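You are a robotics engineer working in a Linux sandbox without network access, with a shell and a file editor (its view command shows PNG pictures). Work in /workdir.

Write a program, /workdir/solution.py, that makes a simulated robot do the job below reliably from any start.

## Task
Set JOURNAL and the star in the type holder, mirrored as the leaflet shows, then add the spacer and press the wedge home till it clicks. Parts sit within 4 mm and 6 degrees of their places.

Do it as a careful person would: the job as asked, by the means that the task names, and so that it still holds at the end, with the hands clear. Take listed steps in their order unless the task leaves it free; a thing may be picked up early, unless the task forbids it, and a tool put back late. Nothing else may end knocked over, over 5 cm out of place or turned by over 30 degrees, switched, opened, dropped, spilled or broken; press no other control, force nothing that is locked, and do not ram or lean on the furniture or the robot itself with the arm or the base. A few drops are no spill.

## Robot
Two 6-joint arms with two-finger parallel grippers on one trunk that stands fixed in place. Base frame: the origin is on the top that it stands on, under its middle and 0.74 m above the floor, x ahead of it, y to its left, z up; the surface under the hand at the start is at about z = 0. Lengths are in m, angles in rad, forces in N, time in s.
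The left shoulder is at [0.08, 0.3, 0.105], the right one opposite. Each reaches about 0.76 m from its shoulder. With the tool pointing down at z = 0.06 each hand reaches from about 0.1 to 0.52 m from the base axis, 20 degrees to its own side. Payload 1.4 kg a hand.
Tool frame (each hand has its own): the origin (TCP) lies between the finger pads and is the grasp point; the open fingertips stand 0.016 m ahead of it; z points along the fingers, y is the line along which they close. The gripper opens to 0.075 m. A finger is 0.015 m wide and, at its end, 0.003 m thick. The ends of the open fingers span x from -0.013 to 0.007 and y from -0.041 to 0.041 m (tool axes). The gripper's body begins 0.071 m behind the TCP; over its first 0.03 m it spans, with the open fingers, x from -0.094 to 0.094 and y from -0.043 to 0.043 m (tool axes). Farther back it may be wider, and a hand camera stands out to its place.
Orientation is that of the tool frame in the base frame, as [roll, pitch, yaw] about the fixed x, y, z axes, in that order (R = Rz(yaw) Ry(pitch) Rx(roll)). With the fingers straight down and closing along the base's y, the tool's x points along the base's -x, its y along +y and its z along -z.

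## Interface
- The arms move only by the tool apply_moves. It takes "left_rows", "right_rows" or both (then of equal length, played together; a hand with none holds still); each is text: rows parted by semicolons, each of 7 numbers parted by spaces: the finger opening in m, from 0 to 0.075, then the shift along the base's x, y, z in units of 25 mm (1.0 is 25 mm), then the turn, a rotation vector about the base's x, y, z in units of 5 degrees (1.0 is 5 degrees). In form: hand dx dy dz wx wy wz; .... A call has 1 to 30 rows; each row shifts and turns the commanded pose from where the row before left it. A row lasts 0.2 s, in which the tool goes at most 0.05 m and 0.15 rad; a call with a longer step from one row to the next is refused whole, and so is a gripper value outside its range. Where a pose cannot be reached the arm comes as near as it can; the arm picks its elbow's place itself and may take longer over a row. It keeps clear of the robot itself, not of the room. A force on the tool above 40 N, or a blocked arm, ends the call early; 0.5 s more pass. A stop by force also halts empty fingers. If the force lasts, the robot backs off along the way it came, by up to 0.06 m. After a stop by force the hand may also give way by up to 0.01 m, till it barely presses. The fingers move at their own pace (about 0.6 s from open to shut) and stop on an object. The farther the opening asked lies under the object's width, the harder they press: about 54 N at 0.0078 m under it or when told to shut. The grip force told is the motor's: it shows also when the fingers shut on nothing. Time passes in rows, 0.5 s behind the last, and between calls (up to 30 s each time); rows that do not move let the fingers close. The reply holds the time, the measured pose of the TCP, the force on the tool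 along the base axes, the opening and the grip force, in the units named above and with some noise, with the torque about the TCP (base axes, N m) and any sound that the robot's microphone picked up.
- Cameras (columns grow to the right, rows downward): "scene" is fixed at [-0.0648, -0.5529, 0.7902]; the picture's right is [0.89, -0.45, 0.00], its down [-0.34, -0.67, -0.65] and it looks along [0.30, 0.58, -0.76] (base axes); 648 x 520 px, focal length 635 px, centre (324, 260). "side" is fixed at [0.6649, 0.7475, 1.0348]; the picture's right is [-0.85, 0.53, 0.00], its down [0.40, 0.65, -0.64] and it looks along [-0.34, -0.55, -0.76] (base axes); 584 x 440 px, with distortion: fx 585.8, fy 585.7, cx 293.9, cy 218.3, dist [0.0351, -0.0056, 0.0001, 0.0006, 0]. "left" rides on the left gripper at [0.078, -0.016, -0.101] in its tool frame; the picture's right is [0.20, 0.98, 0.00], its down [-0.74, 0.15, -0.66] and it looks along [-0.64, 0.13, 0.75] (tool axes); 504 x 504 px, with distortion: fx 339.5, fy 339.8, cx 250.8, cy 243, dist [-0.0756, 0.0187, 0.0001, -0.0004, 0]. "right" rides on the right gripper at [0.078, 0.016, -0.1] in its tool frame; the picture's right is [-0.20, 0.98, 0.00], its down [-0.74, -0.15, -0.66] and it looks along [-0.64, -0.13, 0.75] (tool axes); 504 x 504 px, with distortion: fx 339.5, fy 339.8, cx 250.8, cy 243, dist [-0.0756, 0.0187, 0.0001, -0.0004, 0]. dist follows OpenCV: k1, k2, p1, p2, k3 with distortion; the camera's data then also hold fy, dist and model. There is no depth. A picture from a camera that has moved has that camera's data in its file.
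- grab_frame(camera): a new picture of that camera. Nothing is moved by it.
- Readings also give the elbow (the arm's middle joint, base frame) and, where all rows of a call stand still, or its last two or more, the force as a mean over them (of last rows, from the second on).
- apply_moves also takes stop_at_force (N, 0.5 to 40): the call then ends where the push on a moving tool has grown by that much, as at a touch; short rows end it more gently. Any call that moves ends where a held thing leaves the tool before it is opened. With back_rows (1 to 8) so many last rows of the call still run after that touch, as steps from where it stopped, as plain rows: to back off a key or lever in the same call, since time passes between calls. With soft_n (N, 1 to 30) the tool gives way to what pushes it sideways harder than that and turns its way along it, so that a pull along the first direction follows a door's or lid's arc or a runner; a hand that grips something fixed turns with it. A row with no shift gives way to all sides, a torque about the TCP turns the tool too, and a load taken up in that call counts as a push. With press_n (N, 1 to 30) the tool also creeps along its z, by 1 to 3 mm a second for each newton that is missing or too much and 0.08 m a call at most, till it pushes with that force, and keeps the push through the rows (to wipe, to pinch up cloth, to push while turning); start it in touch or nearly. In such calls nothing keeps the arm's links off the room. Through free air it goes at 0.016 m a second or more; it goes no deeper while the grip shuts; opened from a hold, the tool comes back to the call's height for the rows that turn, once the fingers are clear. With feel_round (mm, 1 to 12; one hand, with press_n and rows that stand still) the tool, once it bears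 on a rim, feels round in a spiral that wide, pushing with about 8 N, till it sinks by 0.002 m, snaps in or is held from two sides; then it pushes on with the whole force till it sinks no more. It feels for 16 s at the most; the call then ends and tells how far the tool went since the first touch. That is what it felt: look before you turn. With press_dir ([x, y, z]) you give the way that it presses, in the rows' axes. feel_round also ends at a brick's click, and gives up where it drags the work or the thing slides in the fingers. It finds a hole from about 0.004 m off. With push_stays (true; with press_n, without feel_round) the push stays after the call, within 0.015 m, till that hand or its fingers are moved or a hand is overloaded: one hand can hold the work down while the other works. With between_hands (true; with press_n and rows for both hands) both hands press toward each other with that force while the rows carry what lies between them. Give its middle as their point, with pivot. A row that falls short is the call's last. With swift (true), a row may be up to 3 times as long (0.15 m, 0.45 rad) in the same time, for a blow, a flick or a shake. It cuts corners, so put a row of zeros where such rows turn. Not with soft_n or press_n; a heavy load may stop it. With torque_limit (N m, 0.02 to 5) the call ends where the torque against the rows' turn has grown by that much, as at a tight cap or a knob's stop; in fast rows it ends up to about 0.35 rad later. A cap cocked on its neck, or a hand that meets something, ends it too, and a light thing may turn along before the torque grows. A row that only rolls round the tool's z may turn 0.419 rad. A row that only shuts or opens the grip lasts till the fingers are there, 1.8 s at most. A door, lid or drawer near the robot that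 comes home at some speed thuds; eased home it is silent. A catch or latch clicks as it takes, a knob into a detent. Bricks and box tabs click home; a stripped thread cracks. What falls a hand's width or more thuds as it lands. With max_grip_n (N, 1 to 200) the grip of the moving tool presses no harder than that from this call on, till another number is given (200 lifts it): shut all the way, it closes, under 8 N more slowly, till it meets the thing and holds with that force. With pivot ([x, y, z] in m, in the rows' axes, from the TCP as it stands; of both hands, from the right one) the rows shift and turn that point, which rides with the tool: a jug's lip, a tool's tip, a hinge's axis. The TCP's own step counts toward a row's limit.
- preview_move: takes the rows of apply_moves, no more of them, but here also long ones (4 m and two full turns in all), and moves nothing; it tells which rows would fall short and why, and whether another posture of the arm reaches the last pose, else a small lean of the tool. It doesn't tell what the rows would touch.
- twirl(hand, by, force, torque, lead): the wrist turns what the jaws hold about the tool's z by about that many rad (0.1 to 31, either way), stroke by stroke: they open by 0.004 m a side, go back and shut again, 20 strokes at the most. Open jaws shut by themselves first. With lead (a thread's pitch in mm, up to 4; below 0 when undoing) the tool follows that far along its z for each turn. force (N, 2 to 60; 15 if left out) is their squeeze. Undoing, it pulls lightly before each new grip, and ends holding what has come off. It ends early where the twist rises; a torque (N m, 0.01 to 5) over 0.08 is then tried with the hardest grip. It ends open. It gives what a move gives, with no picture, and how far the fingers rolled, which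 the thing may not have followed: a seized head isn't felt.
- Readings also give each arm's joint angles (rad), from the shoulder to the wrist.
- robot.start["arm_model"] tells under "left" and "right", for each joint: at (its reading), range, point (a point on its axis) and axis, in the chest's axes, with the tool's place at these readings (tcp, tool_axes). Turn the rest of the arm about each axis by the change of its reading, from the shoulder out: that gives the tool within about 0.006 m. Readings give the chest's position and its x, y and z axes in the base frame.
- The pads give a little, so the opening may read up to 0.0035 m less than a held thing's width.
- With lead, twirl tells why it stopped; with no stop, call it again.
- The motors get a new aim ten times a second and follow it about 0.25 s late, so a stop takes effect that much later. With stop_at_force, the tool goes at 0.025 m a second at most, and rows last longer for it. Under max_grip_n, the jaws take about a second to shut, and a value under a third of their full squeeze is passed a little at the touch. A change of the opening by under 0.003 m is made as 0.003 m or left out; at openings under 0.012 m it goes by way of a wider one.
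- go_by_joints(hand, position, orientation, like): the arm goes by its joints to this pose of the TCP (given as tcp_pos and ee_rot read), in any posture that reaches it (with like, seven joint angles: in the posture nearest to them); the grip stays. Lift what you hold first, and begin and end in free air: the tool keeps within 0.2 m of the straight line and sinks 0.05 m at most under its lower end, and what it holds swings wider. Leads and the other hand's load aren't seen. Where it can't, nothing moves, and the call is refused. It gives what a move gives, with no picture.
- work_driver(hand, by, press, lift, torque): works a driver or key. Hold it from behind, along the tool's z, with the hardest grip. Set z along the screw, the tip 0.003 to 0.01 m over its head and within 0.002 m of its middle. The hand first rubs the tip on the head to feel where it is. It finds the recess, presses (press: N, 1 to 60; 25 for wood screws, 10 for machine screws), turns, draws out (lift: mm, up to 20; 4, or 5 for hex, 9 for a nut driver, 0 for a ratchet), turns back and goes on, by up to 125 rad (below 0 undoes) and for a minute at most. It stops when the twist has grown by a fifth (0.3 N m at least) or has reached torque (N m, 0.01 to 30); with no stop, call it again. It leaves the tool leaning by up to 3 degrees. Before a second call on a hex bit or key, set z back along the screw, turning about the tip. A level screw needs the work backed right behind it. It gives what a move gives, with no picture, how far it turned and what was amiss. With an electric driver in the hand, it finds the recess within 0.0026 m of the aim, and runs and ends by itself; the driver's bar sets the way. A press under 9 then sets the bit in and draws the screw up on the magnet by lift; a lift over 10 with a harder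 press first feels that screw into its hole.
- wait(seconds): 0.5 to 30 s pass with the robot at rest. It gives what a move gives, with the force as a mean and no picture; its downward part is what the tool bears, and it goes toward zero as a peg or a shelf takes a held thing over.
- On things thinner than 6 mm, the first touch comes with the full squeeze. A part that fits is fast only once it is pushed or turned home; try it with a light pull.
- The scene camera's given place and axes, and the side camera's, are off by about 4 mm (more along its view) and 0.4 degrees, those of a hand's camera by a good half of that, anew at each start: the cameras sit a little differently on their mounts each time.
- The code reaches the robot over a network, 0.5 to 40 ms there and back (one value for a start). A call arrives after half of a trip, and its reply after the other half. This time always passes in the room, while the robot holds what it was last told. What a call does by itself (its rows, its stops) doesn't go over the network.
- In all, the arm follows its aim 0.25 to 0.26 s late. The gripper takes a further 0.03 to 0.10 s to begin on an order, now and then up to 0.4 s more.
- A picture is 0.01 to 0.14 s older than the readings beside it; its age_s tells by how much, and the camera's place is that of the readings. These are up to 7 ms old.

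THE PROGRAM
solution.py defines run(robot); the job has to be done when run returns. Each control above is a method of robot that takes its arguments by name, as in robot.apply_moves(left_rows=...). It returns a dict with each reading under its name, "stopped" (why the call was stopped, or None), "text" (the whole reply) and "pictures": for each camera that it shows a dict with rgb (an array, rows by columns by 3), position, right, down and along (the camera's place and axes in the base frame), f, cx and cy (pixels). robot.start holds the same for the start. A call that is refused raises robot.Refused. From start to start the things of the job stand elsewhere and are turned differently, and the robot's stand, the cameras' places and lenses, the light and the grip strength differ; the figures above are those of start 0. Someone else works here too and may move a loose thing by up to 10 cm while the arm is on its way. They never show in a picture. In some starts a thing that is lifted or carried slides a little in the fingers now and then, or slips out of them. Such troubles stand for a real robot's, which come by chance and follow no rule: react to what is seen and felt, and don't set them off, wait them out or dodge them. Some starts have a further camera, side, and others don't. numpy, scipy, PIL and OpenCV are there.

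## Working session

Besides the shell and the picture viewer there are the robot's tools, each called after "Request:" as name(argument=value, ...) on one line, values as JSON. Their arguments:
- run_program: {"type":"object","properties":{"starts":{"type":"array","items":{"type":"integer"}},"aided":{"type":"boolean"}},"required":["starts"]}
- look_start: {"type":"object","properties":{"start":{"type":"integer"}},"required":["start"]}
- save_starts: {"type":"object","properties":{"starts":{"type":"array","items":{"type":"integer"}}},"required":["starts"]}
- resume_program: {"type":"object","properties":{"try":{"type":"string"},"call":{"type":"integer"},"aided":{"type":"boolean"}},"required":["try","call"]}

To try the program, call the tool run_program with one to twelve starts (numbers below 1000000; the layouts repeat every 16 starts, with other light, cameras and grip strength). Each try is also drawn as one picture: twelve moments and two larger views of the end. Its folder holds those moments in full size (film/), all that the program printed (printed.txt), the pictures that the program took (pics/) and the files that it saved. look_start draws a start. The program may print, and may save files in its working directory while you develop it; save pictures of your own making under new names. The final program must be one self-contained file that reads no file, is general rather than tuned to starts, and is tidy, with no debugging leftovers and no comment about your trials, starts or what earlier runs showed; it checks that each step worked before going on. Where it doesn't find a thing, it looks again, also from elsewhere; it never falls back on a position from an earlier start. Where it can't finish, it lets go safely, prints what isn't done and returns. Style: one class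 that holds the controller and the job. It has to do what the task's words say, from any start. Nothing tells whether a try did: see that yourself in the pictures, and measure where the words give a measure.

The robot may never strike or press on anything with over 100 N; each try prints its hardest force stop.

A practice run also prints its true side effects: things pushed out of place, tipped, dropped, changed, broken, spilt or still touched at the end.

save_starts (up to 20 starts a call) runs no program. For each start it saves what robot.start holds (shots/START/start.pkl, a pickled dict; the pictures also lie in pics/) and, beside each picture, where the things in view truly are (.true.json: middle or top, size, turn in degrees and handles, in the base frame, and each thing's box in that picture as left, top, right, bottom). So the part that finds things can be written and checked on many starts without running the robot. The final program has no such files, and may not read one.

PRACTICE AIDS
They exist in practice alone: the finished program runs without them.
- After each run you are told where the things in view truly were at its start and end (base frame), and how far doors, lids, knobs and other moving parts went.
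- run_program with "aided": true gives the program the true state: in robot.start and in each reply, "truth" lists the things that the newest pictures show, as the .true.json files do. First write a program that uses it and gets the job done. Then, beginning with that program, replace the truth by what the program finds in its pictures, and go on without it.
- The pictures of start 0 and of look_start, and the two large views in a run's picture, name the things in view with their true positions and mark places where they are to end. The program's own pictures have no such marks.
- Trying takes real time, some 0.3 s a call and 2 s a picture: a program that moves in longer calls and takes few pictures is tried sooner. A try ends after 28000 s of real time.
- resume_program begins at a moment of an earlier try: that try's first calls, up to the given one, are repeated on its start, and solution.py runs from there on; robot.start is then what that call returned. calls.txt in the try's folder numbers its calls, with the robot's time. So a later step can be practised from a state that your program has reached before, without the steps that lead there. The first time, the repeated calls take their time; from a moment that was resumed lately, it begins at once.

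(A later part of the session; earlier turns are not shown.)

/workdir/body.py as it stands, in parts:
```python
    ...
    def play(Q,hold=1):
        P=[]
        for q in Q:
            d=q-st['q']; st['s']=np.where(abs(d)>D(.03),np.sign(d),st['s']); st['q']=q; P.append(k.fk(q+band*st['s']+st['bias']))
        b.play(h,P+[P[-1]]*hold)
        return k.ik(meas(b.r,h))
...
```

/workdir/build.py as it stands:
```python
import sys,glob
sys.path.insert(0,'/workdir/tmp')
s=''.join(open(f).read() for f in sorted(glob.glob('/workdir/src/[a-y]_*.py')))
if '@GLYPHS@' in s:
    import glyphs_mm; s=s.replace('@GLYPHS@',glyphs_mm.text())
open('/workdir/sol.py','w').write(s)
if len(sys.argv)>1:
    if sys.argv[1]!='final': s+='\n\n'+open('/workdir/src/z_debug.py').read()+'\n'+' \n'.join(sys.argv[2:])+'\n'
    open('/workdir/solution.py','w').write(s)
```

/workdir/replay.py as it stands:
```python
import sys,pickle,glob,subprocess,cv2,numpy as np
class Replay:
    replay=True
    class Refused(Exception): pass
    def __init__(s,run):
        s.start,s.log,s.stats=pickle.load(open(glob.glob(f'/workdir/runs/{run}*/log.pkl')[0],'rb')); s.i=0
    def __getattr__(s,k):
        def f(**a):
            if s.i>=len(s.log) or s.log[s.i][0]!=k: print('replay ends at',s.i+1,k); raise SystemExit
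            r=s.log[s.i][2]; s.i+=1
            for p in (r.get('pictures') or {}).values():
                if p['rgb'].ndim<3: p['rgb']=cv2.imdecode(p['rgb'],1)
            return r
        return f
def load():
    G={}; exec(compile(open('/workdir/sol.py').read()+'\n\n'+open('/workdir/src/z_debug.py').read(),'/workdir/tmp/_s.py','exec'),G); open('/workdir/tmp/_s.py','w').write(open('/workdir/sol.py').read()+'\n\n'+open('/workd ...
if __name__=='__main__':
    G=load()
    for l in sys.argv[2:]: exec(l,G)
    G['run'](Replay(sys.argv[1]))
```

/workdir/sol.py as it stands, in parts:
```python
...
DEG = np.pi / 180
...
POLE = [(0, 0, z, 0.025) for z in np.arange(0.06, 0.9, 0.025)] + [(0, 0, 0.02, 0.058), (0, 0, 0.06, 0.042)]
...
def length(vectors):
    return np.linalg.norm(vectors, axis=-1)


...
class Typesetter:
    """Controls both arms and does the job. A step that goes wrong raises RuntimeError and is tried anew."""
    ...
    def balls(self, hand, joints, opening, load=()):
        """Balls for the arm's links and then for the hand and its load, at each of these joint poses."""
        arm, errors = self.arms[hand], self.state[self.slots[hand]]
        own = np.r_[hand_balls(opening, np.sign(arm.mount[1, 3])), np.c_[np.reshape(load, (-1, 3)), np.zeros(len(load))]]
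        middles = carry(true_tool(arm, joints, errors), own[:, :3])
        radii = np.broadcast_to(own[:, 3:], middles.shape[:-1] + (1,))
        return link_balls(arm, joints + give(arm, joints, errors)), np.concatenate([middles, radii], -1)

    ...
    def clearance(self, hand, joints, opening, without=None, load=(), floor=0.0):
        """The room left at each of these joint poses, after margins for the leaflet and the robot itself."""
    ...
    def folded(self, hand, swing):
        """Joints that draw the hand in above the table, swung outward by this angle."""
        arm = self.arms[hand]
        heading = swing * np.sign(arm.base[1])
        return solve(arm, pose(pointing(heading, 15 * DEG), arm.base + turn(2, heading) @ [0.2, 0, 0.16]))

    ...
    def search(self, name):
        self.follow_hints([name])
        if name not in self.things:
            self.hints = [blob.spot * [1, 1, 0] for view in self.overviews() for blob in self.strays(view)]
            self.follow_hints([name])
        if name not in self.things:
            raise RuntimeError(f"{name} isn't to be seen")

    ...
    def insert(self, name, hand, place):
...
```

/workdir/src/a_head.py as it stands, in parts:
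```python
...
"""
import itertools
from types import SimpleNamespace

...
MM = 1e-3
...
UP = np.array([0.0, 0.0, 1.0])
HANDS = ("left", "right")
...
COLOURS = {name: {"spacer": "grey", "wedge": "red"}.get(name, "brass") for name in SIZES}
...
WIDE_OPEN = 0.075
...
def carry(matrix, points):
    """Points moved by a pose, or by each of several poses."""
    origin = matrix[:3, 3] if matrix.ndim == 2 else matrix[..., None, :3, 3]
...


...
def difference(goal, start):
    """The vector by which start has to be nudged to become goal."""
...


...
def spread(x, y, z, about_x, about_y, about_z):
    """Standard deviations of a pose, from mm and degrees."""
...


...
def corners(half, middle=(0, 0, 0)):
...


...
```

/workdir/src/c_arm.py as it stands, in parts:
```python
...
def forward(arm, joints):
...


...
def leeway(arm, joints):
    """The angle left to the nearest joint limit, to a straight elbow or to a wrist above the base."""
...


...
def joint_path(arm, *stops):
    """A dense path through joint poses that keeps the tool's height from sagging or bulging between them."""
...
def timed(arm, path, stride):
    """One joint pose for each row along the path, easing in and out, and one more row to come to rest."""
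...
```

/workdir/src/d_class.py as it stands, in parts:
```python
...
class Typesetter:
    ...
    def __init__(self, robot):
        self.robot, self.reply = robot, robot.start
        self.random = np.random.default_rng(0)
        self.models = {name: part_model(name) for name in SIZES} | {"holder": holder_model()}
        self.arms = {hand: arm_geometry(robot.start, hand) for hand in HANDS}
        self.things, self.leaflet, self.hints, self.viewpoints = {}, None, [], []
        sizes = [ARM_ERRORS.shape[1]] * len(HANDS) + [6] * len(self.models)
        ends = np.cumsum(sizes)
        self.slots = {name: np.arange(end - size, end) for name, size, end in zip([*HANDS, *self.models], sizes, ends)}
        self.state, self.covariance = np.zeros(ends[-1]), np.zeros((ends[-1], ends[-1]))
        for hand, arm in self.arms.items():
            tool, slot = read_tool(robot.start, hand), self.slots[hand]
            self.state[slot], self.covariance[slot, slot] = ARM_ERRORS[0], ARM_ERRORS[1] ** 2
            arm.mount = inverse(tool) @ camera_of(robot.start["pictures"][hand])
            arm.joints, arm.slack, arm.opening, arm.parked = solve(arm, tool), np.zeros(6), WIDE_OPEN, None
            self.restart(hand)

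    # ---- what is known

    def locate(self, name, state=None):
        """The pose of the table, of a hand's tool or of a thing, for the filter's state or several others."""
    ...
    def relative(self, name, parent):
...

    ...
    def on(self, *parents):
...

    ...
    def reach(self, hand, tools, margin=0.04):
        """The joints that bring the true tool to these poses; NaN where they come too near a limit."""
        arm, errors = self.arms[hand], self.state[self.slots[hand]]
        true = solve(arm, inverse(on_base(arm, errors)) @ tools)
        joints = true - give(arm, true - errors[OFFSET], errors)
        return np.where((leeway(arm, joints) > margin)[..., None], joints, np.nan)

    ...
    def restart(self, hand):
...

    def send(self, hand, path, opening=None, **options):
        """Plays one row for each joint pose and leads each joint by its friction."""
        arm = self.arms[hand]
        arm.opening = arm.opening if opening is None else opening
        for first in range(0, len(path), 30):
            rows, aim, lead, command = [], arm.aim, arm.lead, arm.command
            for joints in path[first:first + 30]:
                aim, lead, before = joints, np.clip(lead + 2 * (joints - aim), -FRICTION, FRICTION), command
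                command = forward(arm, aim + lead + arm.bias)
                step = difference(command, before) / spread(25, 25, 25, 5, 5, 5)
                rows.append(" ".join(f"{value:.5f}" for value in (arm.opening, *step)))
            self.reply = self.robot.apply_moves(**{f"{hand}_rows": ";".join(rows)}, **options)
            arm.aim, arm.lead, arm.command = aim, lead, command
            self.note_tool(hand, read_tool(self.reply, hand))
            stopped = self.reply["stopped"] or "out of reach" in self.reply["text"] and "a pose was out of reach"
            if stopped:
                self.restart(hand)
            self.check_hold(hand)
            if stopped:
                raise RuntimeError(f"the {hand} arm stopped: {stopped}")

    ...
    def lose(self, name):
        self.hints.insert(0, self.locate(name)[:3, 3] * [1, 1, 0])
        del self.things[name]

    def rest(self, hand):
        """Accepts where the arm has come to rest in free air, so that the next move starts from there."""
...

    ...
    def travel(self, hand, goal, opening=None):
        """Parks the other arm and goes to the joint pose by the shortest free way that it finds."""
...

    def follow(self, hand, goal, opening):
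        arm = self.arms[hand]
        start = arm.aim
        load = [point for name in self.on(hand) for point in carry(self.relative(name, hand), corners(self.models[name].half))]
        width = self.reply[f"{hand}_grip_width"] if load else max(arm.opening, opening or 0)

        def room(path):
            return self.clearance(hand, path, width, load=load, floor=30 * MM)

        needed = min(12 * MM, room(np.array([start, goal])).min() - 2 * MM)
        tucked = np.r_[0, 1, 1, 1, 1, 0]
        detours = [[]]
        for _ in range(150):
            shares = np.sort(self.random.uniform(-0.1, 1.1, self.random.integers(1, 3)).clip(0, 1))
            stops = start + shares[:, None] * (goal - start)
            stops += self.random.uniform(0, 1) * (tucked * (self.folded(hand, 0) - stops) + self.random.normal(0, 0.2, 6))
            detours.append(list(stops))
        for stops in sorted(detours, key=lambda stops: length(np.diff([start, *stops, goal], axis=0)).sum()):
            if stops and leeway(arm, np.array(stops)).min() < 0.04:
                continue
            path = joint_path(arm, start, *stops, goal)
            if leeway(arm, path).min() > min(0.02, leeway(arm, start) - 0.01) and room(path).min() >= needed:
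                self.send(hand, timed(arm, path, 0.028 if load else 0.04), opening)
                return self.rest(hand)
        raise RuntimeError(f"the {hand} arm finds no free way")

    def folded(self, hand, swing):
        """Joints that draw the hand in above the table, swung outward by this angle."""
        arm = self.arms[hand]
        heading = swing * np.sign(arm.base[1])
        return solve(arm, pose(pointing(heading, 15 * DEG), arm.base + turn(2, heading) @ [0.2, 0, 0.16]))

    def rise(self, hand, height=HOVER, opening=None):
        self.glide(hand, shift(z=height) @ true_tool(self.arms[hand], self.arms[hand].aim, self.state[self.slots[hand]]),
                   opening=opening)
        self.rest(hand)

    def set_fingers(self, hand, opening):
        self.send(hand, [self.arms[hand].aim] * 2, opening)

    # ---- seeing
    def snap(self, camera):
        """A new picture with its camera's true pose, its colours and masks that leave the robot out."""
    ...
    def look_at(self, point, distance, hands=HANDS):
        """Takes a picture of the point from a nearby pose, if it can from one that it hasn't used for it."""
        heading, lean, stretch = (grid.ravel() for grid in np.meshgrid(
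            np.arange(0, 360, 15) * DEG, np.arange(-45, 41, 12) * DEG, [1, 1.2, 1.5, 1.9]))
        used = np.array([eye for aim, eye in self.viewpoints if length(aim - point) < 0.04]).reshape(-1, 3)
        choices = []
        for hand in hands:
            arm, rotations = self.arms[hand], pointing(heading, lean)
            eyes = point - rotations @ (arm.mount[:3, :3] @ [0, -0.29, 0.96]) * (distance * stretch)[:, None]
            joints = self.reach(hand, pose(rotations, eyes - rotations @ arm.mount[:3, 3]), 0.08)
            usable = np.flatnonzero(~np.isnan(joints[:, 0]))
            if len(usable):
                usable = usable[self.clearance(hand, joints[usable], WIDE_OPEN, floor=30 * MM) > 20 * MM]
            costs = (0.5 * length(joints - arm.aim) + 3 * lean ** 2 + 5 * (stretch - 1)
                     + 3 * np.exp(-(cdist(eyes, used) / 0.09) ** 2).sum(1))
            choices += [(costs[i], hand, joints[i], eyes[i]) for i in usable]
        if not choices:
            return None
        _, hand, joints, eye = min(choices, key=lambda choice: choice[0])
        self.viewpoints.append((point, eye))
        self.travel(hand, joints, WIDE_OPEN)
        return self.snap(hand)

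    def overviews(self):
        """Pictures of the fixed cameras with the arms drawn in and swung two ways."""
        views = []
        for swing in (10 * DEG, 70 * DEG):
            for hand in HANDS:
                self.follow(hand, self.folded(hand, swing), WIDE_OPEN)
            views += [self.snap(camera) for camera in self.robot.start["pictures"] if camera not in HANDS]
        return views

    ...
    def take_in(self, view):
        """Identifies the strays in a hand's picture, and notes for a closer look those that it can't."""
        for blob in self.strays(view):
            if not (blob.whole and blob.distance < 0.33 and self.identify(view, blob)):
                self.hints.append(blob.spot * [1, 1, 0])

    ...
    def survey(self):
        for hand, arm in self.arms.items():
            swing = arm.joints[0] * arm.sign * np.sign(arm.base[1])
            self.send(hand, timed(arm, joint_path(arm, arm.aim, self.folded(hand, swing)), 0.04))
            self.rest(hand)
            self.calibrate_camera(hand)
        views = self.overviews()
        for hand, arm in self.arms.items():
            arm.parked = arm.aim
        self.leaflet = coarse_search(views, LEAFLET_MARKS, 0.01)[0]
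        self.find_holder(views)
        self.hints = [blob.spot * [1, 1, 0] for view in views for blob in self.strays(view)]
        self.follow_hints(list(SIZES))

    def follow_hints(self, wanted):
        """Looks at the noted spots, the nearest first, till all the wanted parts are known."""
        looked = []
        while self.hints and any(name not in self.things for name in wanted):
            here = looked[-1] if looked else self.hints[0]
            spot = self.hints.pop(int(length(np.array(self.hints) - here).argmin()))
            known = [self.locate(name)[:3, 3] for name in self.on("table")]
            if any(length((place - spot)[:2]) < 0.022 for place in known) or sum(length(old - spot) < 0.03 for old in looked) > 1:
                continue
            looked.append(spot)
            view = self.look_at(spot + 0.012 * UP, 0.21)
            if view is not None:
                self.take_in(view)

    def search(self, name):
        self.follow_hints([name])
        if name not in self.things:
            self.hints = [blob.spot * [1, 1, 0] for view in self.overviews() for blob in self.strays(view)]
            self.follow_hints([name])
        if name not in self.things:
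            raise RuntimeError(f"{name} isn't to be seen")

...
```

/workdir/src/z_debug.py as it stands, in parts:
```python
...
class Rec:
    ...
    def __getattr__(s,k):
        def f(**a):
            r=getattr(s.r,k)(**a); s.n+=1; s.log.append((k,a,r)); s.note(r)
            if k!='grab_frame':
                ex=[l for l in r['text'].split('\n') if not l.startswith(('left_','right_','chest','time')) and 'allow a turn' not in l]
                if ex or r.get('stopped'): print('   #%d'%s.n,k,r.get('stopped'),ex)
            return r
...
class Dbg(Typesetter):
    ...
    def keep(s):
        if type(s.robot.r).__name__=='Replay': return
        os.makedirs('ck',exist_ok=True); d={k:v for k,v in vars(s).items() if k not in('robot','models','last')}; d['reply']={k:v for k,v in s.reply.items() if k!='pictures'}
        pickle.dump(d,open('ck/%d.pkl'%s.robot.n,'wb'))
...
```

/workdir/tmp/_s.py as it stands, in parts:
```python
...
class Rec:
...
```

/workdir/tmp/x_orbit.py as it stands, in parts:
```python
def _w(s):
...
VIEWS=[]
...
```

```bash
cd /workdir && cat > tmp/orc.py <<'E'
import sys,re,pickle; sys.path.insert(0,'/workdir')
import replay,numpy as np
G=replay.load(); globals().update(G)
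R=replay.Replay('011'); s=Typesetter(Rec(R)); hand='right'; arm=s.arms[hand]
s.arms['left'].joints=s.folded('left',70*DEG); s.state[:]=0
O=pickle.load(open('runs/011_start0/oracle.pkl','rb'))
Q=[];Y=[]
import collections; why=collections.Counter()
for path,t in O:
    m=re.search(r'\(row (\d+): ([^;]*);',t)
    n=len(path)
    if m:
        why[m.group(2)]+=1; n=int(m.group(1))-1
        if 'body' in m.group(2): Q.append(path[n]);Y.append(1)
    Q+=list(path[max(0,n-6):n]);Y+=[0]*len(path[max(0,n-6):n])
Q=np.array(Q);Y=np.array(Y,bool); print(why,len(Q))
links,own=s.balls(hand,Q,.045); mv=np.concatenate([links[:,4:],own],1)
def dist(F): 
    F=np.array(F); return (length(mv[:,:,None,:3]-F[:,:3])-F[:,3]-mv[:,:,None,3]).min(2)
dp=dist(POLE); db=dist([(*arm.base[:2], z, 0.047) for z in (0.03, 0.07, 0.11)])
fo=(length(own[:, -30:, None, :3] - links[:, None, :5, :3]) - own[:, -30:, None, 3] - links[:, None, :5, 3])
c=s.clearance(hand,Q,.045,floor=-1)
print('free but mine<0',(c[~Y]<0).sum(),'of',(~Y).sum(),' hit but mine>0',(c[Y]>0).sum(),'of',Y.sum())
for i in np.flatnonzero(Y):
    if c[i]>-0.005: print('%.0f | pole %.0f b%d at %s | base %.0f b%d | fold %.0f'%(c[i]*1e3,dp[i].min()*1e3,dp[i].argmin(),mv[i,dp[i].argmin(),:3].round(2),db[i].min()*1e3,db[i].argmin(),fo[i].min()*1e3), (Q[i]/DEG).round())
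print(mv.shape)
for nm,d in (('pole',dp.min(1)),('base',db.min(1)),('fold',fo.min((1,2)))): print(nm,'free quantiles',np.quantile(d[~Y],[0,.01,.03,.1]).round(3))
E
python3 tmp/orc.py
```

```text
Counter({"the arm would meet the robot's body": 117, 'the arm would meet the other arm': 2}) 1677
free but mine<0 168 of 1560  hit but mine>0 30 of 117
7 | pole 52 b2 at [ 0.12 -0.06  0.29] | base 120 b0 | fold 224 [76. 43. 70. 65. 75. 95.]
47 | pole 69 b65 at [ 0.09 -0.1   0.07] | base 75 b70 | fold 64 [ 85. -17. 148.  50. 112. -77.]
7 | pole 12 b12 at [ 0.06 -0.01  0.05] | base 108 b0 | fold 106 [ 85.   7. 110.  54.  89.  -9.]
20 | pole 150 b65 at [ 0.15 -0.16  0.08] | base 37 b70 | fold 25 [ 57. -27. 152.  58. 103. -76.]
14 | pole 122 b74 at [ 0.07 -0.13  0.2 ] | base 20 b30 | fold 19 [ 79. -44. 134.  80.  81. -39.]
2 | pole 7 b70 at [ 0.02 -0.04  0.15] | base 102 b0 | fold 112 [ 98.  -9. 125.  61.  95.  58.]
3 | pole 8 b65 at [-0.01 -0.05  0.18] | base 77 b78 | fold 68 [102. -18. 127.  62.  81. -44.]
-2 | pole 164 b70 at [ 0.12 -0.16  0.16] | base 14 b38 | fold 3 [ 50. -17. 131.  84.  84.   8.]
-1 | pole 4 b71 at [0.01 0.04 0.17] | base 111 b0 | fold 221 [ 83.  14. 104.  47.  53.  97.]
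-3 | pole 2 b12 at [ 0.04 -0.02  0.06] | base 109 b0 | fold 117 [ 82.  10. 107.  66.  86.  28.]
24 | pole 111 b1 at [ 0.09 -0.17  0.32] | base 29 b36 | fold 33 [-101.  -35.  138.   80.   78.  -97.]
1 | pole 264 b0 at [ 0.07 -0.34  0.32] | base 44 b81 | fold 6 [-72.   5. 131.  72.  92.  -3.]
-3 | pole 2 b10 at [ 0.04 -0.01  0.08] | base 113 b0 | fold 99 [80. 20. 93. 77. 80. 22.]
25 | pole 94 b20 at [ 0.05 -0.14  0.06] | base 53 b62 | fold 39 [ 68. -20. 138.  65.  82.  33.]
-2 | pole 3 b67 at [ 0.03 -0.03  0.22] | base 102 b0 | fold 121 [107. -10. 114.  75. 113.  71.]
-4 | pole 238 b2 at [-0.03 -0.32  0.32] | base 4 b80 | fold 1 [ 10. -38. 139.  52.  77. -18.]
-5 | pole 0 b65 at [ 0.02 -0.04  0.18] | base 101 b0 | fold 119 [107. -12. 122.  69. 119. -53.]
21 | pole 26 b10 at [ 0.04 -0.07  0.05] | base 73 b65 | fold 64 [ 55. -22. 152.  47.  54.  82.]
8 | pole 13 b65 at [ 0.01 -0.05  0.15] | base 97 b34 | fold 84 [107. -10. 124.  71. 105. -45.]
30 | pole 97 b18 at [ 0.08 -0.13  0.06] | base 52 b62 | fold 40 [ 74. -28. 139.  66.  99.  70.]
20 | pole 25 b2 at [ 0.09 -0.06  0.29] | base 120 b0 | fold 222 [84. 41. 74. 64. 91. 87.]
21 | pole 151 b1 at [ 0.04 -0.23  0.35] | base 37 b71 | fold 26 [-74. -21. 147.  61.  68.  49.]
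22 | pole 69 b10 at [ 0.04 -0.12  0.06] | base 39 b65 | fold 27 [ 71. -38. 146.  65.  80.  91.]
-0 | pole 5 b73 at [ 0.04 -0.03  0.14] | base 101 b0 | fold 114 [ 92. -14. 133.  30. 109.  29.]
7 | pole 173 b1 at [ 0.06 -0.24  0.36] | base 32 b38 | fold 12 [-95. -17. 134.  75.  85.  14.]
20 | pole 115 b1 at [ 0.06 -0.19  0.33] | base 51 b73 | fold 38 [-90. -31. 151.  53.  57. -78.]
5 | pole 10 b67 at [ 0.07 -0.04  0.06] | base 100 b62 | fold 89 [ 84.   6. 131.  57.  79.  36.]
21 | pole 140 b6 at [-0.04 -0.2   0.32] | base 31 b64 | fold 26 [134. -31. 137.  83.  68.  58.]
-3 | pole 215 b1 at [-0.02 -0.29  0.35] | base 15 b80 | fold 2 [ -4. -22. 136.  58.  89. -12.]
-3 | pole 154 b1 at [-0.05 -0.23  0.32] | base 5 b80 | fold 2 [-34. -34. 139.  53.  76. -24.]
12 | pole 37 b6 at [ 0.1  -0.01  0.23] | base 58 b9 | fold 17 [ 82.  13. 122.  81.  91.  -2.]
0 | pole 5 b6 at [ 0.01 -0.07  0.31] | base 77 b38 | fold 66 [102.  -6. 124.  76.  80.  29.]
13 | pole 197 b1 at [-0.02 -0.28  0.35] | base 28 b64 | fold 18 [-16. -24. 142.  76.  67.  50.]
18 | pole 91 b40 at [ 0.07 -0.12  0.07] | base 33 b70 | fold 23 [139. -26. 146.  71. 121. -65.]
-1 | pole 4 b12 at [ 0.02 -0.02  0.09] | base 107 b0 | fold 144 [ 71.   4. 115.  69.  63.  52.]
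15 | pole 74 b6 at [-0.05 -0.13  0.31] | base 20 b38 | fold 20 [122. -15. 131.  82.  83.  16.]
5 | pole 23 b74 at [-0.   -0.05  0.18] | base 22 b81 | fold 10 [107. -37. 147.  34.  83.  -7.]
29 | pole 83 b30 at [ 0.06 -0.11  0.08] | base 61 b71 | fold 48 [ 76. -26. 141.  62.  98.  71.]
17 | pole 200 b0 at [ 0.16 -0.23  0.26] | base 28 b65 | fold 22 [-145.  -45.  141.   74.   64.  113.]
6 | pole 11 b2 at [ 0.07 -0.05  0.3 ] | base 120 b0 | fold 198 [87. 42. 67. 56. 98. 27.]
-3 | pole 49 b67 at [ 0.05 -0.07  0.13] | base 24 b81 | fold 2 [ 83. -15. 134.  61.  91. -11.]
10 | pole 128 b1 at [-0.05 -0.2   0.31] | base 27 b64 | fold 15 [-42. -39. 143.  73.  88.  84.]
(1677, 85, 4)
pole free quantiles [-0.06 -0.03 -0.02  0.01]
base free quantiles [0.01 0.02 0.03 0.04]
fold free quantiles [-0.01  0.01  0.01  0.02]
```

```bash
cd /workdir && python3 - <<'E'
s=open('src/d_class.py').read()
def rep(a,b,n=1):
    global s
    assert s.count(a)==n,(a,s.count(a)); s=s.replace(a,b)
rep('''        self.things, self.leaflet, self.hints, self.viewpoints = {}, None, [], []
''','''        self.cameras = [camera for camera in robot.start["pictures"] if camera not in HANDS]
        self.things, self.leaflet, self.hints, self.viewpoints = {}, None, [], []
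''')
rep('''            self.restart(hand)

    # ---- what is known''','''            arm.barred = np.full((1, 6), 9.0)
            self.restart(hand)

    # ---- what is known''')
rep('''        return np.where((leeway(arm, joints) > margin)[..., None], joints, np.nan)''',
'''        allowed = (leeway(arm, joints) > margin) & (length(joints[..., None, :] - arm.barred).min(-1) > 0.15)
        return np.where(allowed[..., None], joints, np.nan)''')
rep('''                step = difference(command, before) / spread(25, 25, 25, 5, 5, 5)
                rows.append(" ".join(f"{value:.5f}" for value in (arm.opening, *step)))
            self.reply = self.robot.apply_moves(**{f"{hand}_rows": ";".join(rows)}, **options)''',
'''                rows.append(row_text(arm.opening, command, before))
            self.reply = self.robot.apply_moves(**{f"{hand}_rows": ";".join(rows)}, **options)''')
a=s.index('    def follow(self, hand, goal, opening):'); b=s.index('    def folded(self, hand, swing):')
s=s[:a]+'''    def follow(self, hand, goal, opening):
        path = self.route(hand, goal, opening)
        self.send(hand, timed(self.arms[hand], path, 0.028 if self.on(hand) else 0.04), opening)
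        self.rest(hand)

    def route(self, hand, goal, opening, *onward):
        """The shortest free way found to the joint pose, from which the arm can also go on through further ones."""
        arm, start = self.arms[hand], self.arms[hand].aim
        if np.isnan([goal, *onward]).any():
            raise RuntimeError(f"the {hand} arm can't reach the pose")
        load = [point for name in self.on(hand)
                for point in carry(self.relative(name, hand), corners(self.models[name].half))]
        width = self.reply[f"{hand}_grip_width"] if load else max(arm.opening, opening or 0)

        def room(path):
            return self.clearance(hand, path, width, load=load, floor=30 * MM).min()

        needed, refusals, detours = min(12 * MM, room(np.array([start, goal])) - 2 * MM), 0, [[]]
        for _ in range(150):
            shares = np.sort(self.random.uniform(-0.1, 1.1, self.random.integers(1, 3)).clip(0, 1))
            stops = start + shares[:, None] * (goal - start)
            inward = np.r_[0, 1, 1, 1, 1, 0] * (self.folded(hand, 0) - stops)
            detours.append(list(stops + self.random.uniform(0, 1) * (inward + self.random.normal(0, 0.2, 6))))
        for stops in sorted(detours, key=lambda stops: length(np.diff([start, *stops, goal], axis=0)).sum()):
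            if stops and leeway(arm, np.array(stops)).min() < 0.04:
                continue
            path = joint_path(arm, start, *stops, goal)
            if leeway(arm, path).min() > min(0.02, leeway(arm, start) - 0.01) and room(path) >= needed:
                samples = [*path[np.linspace(1, len(path) - 1, min(len(path) - 1, 26)).astype(int)], *onward]
                short = self.falls_short(hand, samples, width)
                if not short:
                    return path
                refusals += 1
                if len(samples) in short or refusals > 8:
                    break
        arm.barred = np.r_[arm.barred, [goal]]
        raise RuntimeError(f"the {hand} arm finds no free way")

    def falls_short(self, hand, path, opening):
        """The numbers of the rows along the path that the robot itself says it can't play."""
        tools = [self.arms[hand].command, *forward(self.arms[hand], np.array(path))]
        rows = ";".join(row_text(opening, tool, before) for before, tool in zip(tools, tools[1:]))
        verdict = re.search(r"fall short: row ([\\d, ]+)", self.robot.preview_move(**{f"{hand}_rows": rows})["text"])
        return [int(number) for number in verdict.group(1).split(",")] if verdict else []

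'''+s[b:]
rep('''        if not choices:
            return None
        _, hand, joints, eye = min(choices, key=lambda choice: choice[0])
        self.viewpoints.append((point, eye))
        self.travel(hand, joints, WIDE_OPEN)
        return self.snap(hand)
''','''        for _, hand, joints, eye in sorted(choices, key=lambda choice: choice[0])[:12:3]:
            with contextlib.suppress(RuntimeError):
                self.travel(hand, joints, WIDE_OPEN)
                self.viewpoints.append((point, eye))
                return self.snap(hand)
        return None
''')
rep('''for camera in self.robot.start["pictures"] if camera not in HANDS]''','''for camera in self.cameras]''')
rep('''self.hints.insert(0, self.locate(name)[:3, 3] * [1, 1, 0])''','''self.hints.insert(0, SimpleNamespace(colour=COLOURS[name], spot=self.locate(name)[:3, 3]))''')
rep('''                self.hints.append(blob.spot * [1, 1, 0])''','''                self.hints.append(blob)''')
rep('''self.hints = [blob.spot * [1, 1, 0] for view in''','''self.hints = [blob for view in''',2)
a=s.index('        looked = []\n'); b=s.index('    def search(self')
s=s[:a]+'''        looked = []
        while True:
            colours = {COLOURS[name] for name in wanted if name not in self.things}
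            known = [self.locate(name)[:3, 3] for name in self.on("table")]
            spots = [hint.spot * [1, 1, 0] for hint in self.hints if hint.colour in colours]
            spots = [spot for spot in spots if all(length((place - spot)[:2]) > 0.022 for place in known)
                     and sum(length(old - spot) < 0.03 for old in looked) < 2]
            if not spots:
                return
            here = looked[-1] if looked else spots[0]
            looked.append(min(spots, key=lambda spot: length(spot - here)
                              + sum(length(old - spot) < 0.03 for old in looked)))
            view = self.look_at(looked[-1] + 0.012 * UP, 0.21)
            if view is not None:
                self.take_in(view)

'''+s[b:]
open('src/d_class.py','w').write(s)
s=open('src/a_head.py').read()
rep('import itertools\n','import contextlib\nimport itertools\nimport re\n')
open('src/a_head.py','w').write(s)
s=open('src/c_arm.py').read()
s+='''

def row_text(opening, tool, before):
    step = difference(tool, before) / spread(25, 25, 25, 5, 5, 5)
    return " ".join(f"{value:.5f}" for value in (opening, *step))
'''
open('src/c_arm.py','w').write(s)
s=open('src/z_debug.py').read()
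rep("            if k!='grab_frame':\n","            if k=='preview_move':\n                if 'short' in r['text']: print('   #%d'%s.n,r['text'][:150])\n            elif k!='grab_frame':\n")
rep("d['reply']=","d['hints']=[SimpleNamespace(colour=h.colour,spot=h.spot) for h in s.hints]; d['reply']=")
open('src/z_debug.py','w').write(s)
E
python3 build.py dbg "Dbg.V=1" "Dbg.DRAW=True" "$(cat tmp/x_orbit.py)"
```

```text
(no output)
```

Request:
run_program(starts=[0], aided=true)

```text
start 0: the program ran to its end; ended at 311 s after 282 calls; force stops 0; side effects: none; picture: runs/012_start0/film.png
truly, at the start (base frame, m): type holder middle [0.257, 0.054, 0.012], turned -92.0 degrees; brass letter middle [0.274, -0.348, 0.012], turned 154.0 degrees; brass letter middle [0.395, -0.204, 0.012], turned -131.0 degrees; brass letter middle [0.097, 0.151, 0.012], turned -86.0 degrees; brass letter middle [0.27, -0.106, 0.012], turned -58.0 degrees; brass letter middle [0.231, 0.29, 0.012], turned -155.0 degrees; brass letter middle [0.414, 0.325, 0.012], turned 175.0 degrees; brass letter middle [0.396, 0.077, 0.012], turned -102.0 degrees; brass star middle [0.207, 0.226, 0.012], turned 34.0 degrees; silver spacer middle [0.121, -0.18, 0.01], turned -124.0 degrees; red wedge middle [0.291, -0.281, 0.008], turned -13.0 degrees; leaflet middle [0.604, 0.085, 0.133], turned -84.0 degrees
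truly, at the end (base frame, m): type holder middle [0.257, 0.054, 0.012], turned -92.0 degrees; brass letter middle [0.195, -0.03, 0.026], turned -91.0 degrees; brass letter middle [0.196, -0.011, 0.026], turned -91.0 degrees; brass letter middle [0.097, 0.151, 0.012], turned -86.0 degrees; brass letter middle [0.27, -0.106, 0.012], turned -58.0 degrees; brass letter middle [0.231, 0.29, 0.012], turned -155.0 degrees; brass letter middle [0.414, 0.325, 0.012], turned 175.0 degrees; brass letter middle [0.396, 0.077, 0.012], turned -102.0 degrees; brass star middle [0.207, 0.226, 0.012], turned 34.0 degrees; silver spacer middle [0.121, -0.18, 0.01], turned -124.0 degrees; red wedge middle [0.291, -0.281, 0.008], turned -13.0 degrees; leaflet middle [0.604, 0.085, 0.133], turned -84.0 degrees
ot's body; short by 0.004 m and 0.0 rad)"]
U: the left arm stopped: a pose was out of reach
#188 t196 plan U left holder lean -7 -> -7 tip [-7.6  0.   3.5] camside -1.0  0.4s
   #194 apply_moves None ["left hand out of reach, approached as far as the arm can: row 2 (row 2: the arm would meet the robot's body; short by 0.006 m and 0.0 rad)"]
U: the left arm stopped: a pose was out of reach
#194 t200 plan U left holder lean -7 -> -7 tip [-7.6  0.   3.5] camside -1.0  0.4s
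   #200 apply_moves None ["left hand out of reach, approached as far as the arm can: row 2 (row 2: the arm would meet the robot's body; short by 0.004 m and 0.0 rad)"]
U: the left arm stopped: a pose was out of reach
#200 t205 plan U left holder lean -7 -> -7 tip [-7.6  0.   3.5] camside -1.0  0.4s
   #206 apply_moves None ["left hand out of reach, approached as far as the arm can: row 2 (row 2: the arm would meet the robot's body; short by 0.005 m and 0.0 rad)"]
U: the left arm stopped: a pose was out of reach
#206 t209 plan U left holder lean -7 -> -7 tip [-7.6  0.   3.5] camside -1.0  0.4s
   #212 apply_moves None ["left hand out of reach, approached as far as the arm can: row 2 (row 2: the arm would meet the robot's body; short by 0.006 m and 0.0 rad)"]
U: the left arm stopped: a pose was out of reach
#212 t213 ORBIT
#215 t216 orbit left [-0.02 -0.03  0.18]
#218 t219 orbit left [0.01 0.1  0.15]
#222 t227 orbit left [ 0.1  -0.06  0.18]
#225 t230 orbit left [ 0.   -0.12  0.14]
#228 t233 orbit left [-0.1   0.02  0.11]
#233 t246 orbit right [0.17 0.06 0.14]
#236 t249   fuse r holder sc 0.73 n631 odd 36 [ 1.1 -3.2  2.1 -1.  -0.2  0.3] range 1.4%
#236 t249 orbit right [0.09 0.12 0.14]
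#239 t253 orbit right [ 0.18 -0.08  0.11]
#242 t256 orbit right [0.17 0.01 0.26]
#245 t260 orbit right [0.07 0.07 0.28]
#251 t272 orbit left [-0.07 -0.07  0.18]
#254 t277 orbit left [-0.1   0.06  0.18]
#257 t280 orbit left [-0.18 -0.02  0.14]
#260 t285 orbit left [ 0.04 -0.06  0.16]
#263 t288 orbit left [-0.03 -0.15  0.11]
#269 t300 orbit right [0.03 0.06 0.16]
#272 t302 orbit right [0.03 0.12 0.11]
#275 t305 orbit right [ 0.1 -0.   0.1]
#278 t307 orbit right [ 0.11 -0.01  0.23]
#281 t311 orbit right [-0.04  0.06  0.23]
TRUTH J [-4, 0, 0] y1 t0 | O [-4, 0, 0] y1 t0 | U [-140, -104, -14] y6 t0 | R [130, 78, -14] y34 t0 | N [-244, 25, -14] y-63 t0 | A [-263, 206, -14] y-93 t0 | L [6, 197, -14] y-10 t0 | star [-115, 3, -14] y126 t0 | spacer [313, -69, -14] y-32 t0 | wedge [423, 105, -21] y79 t90
calls 282 real 215
```

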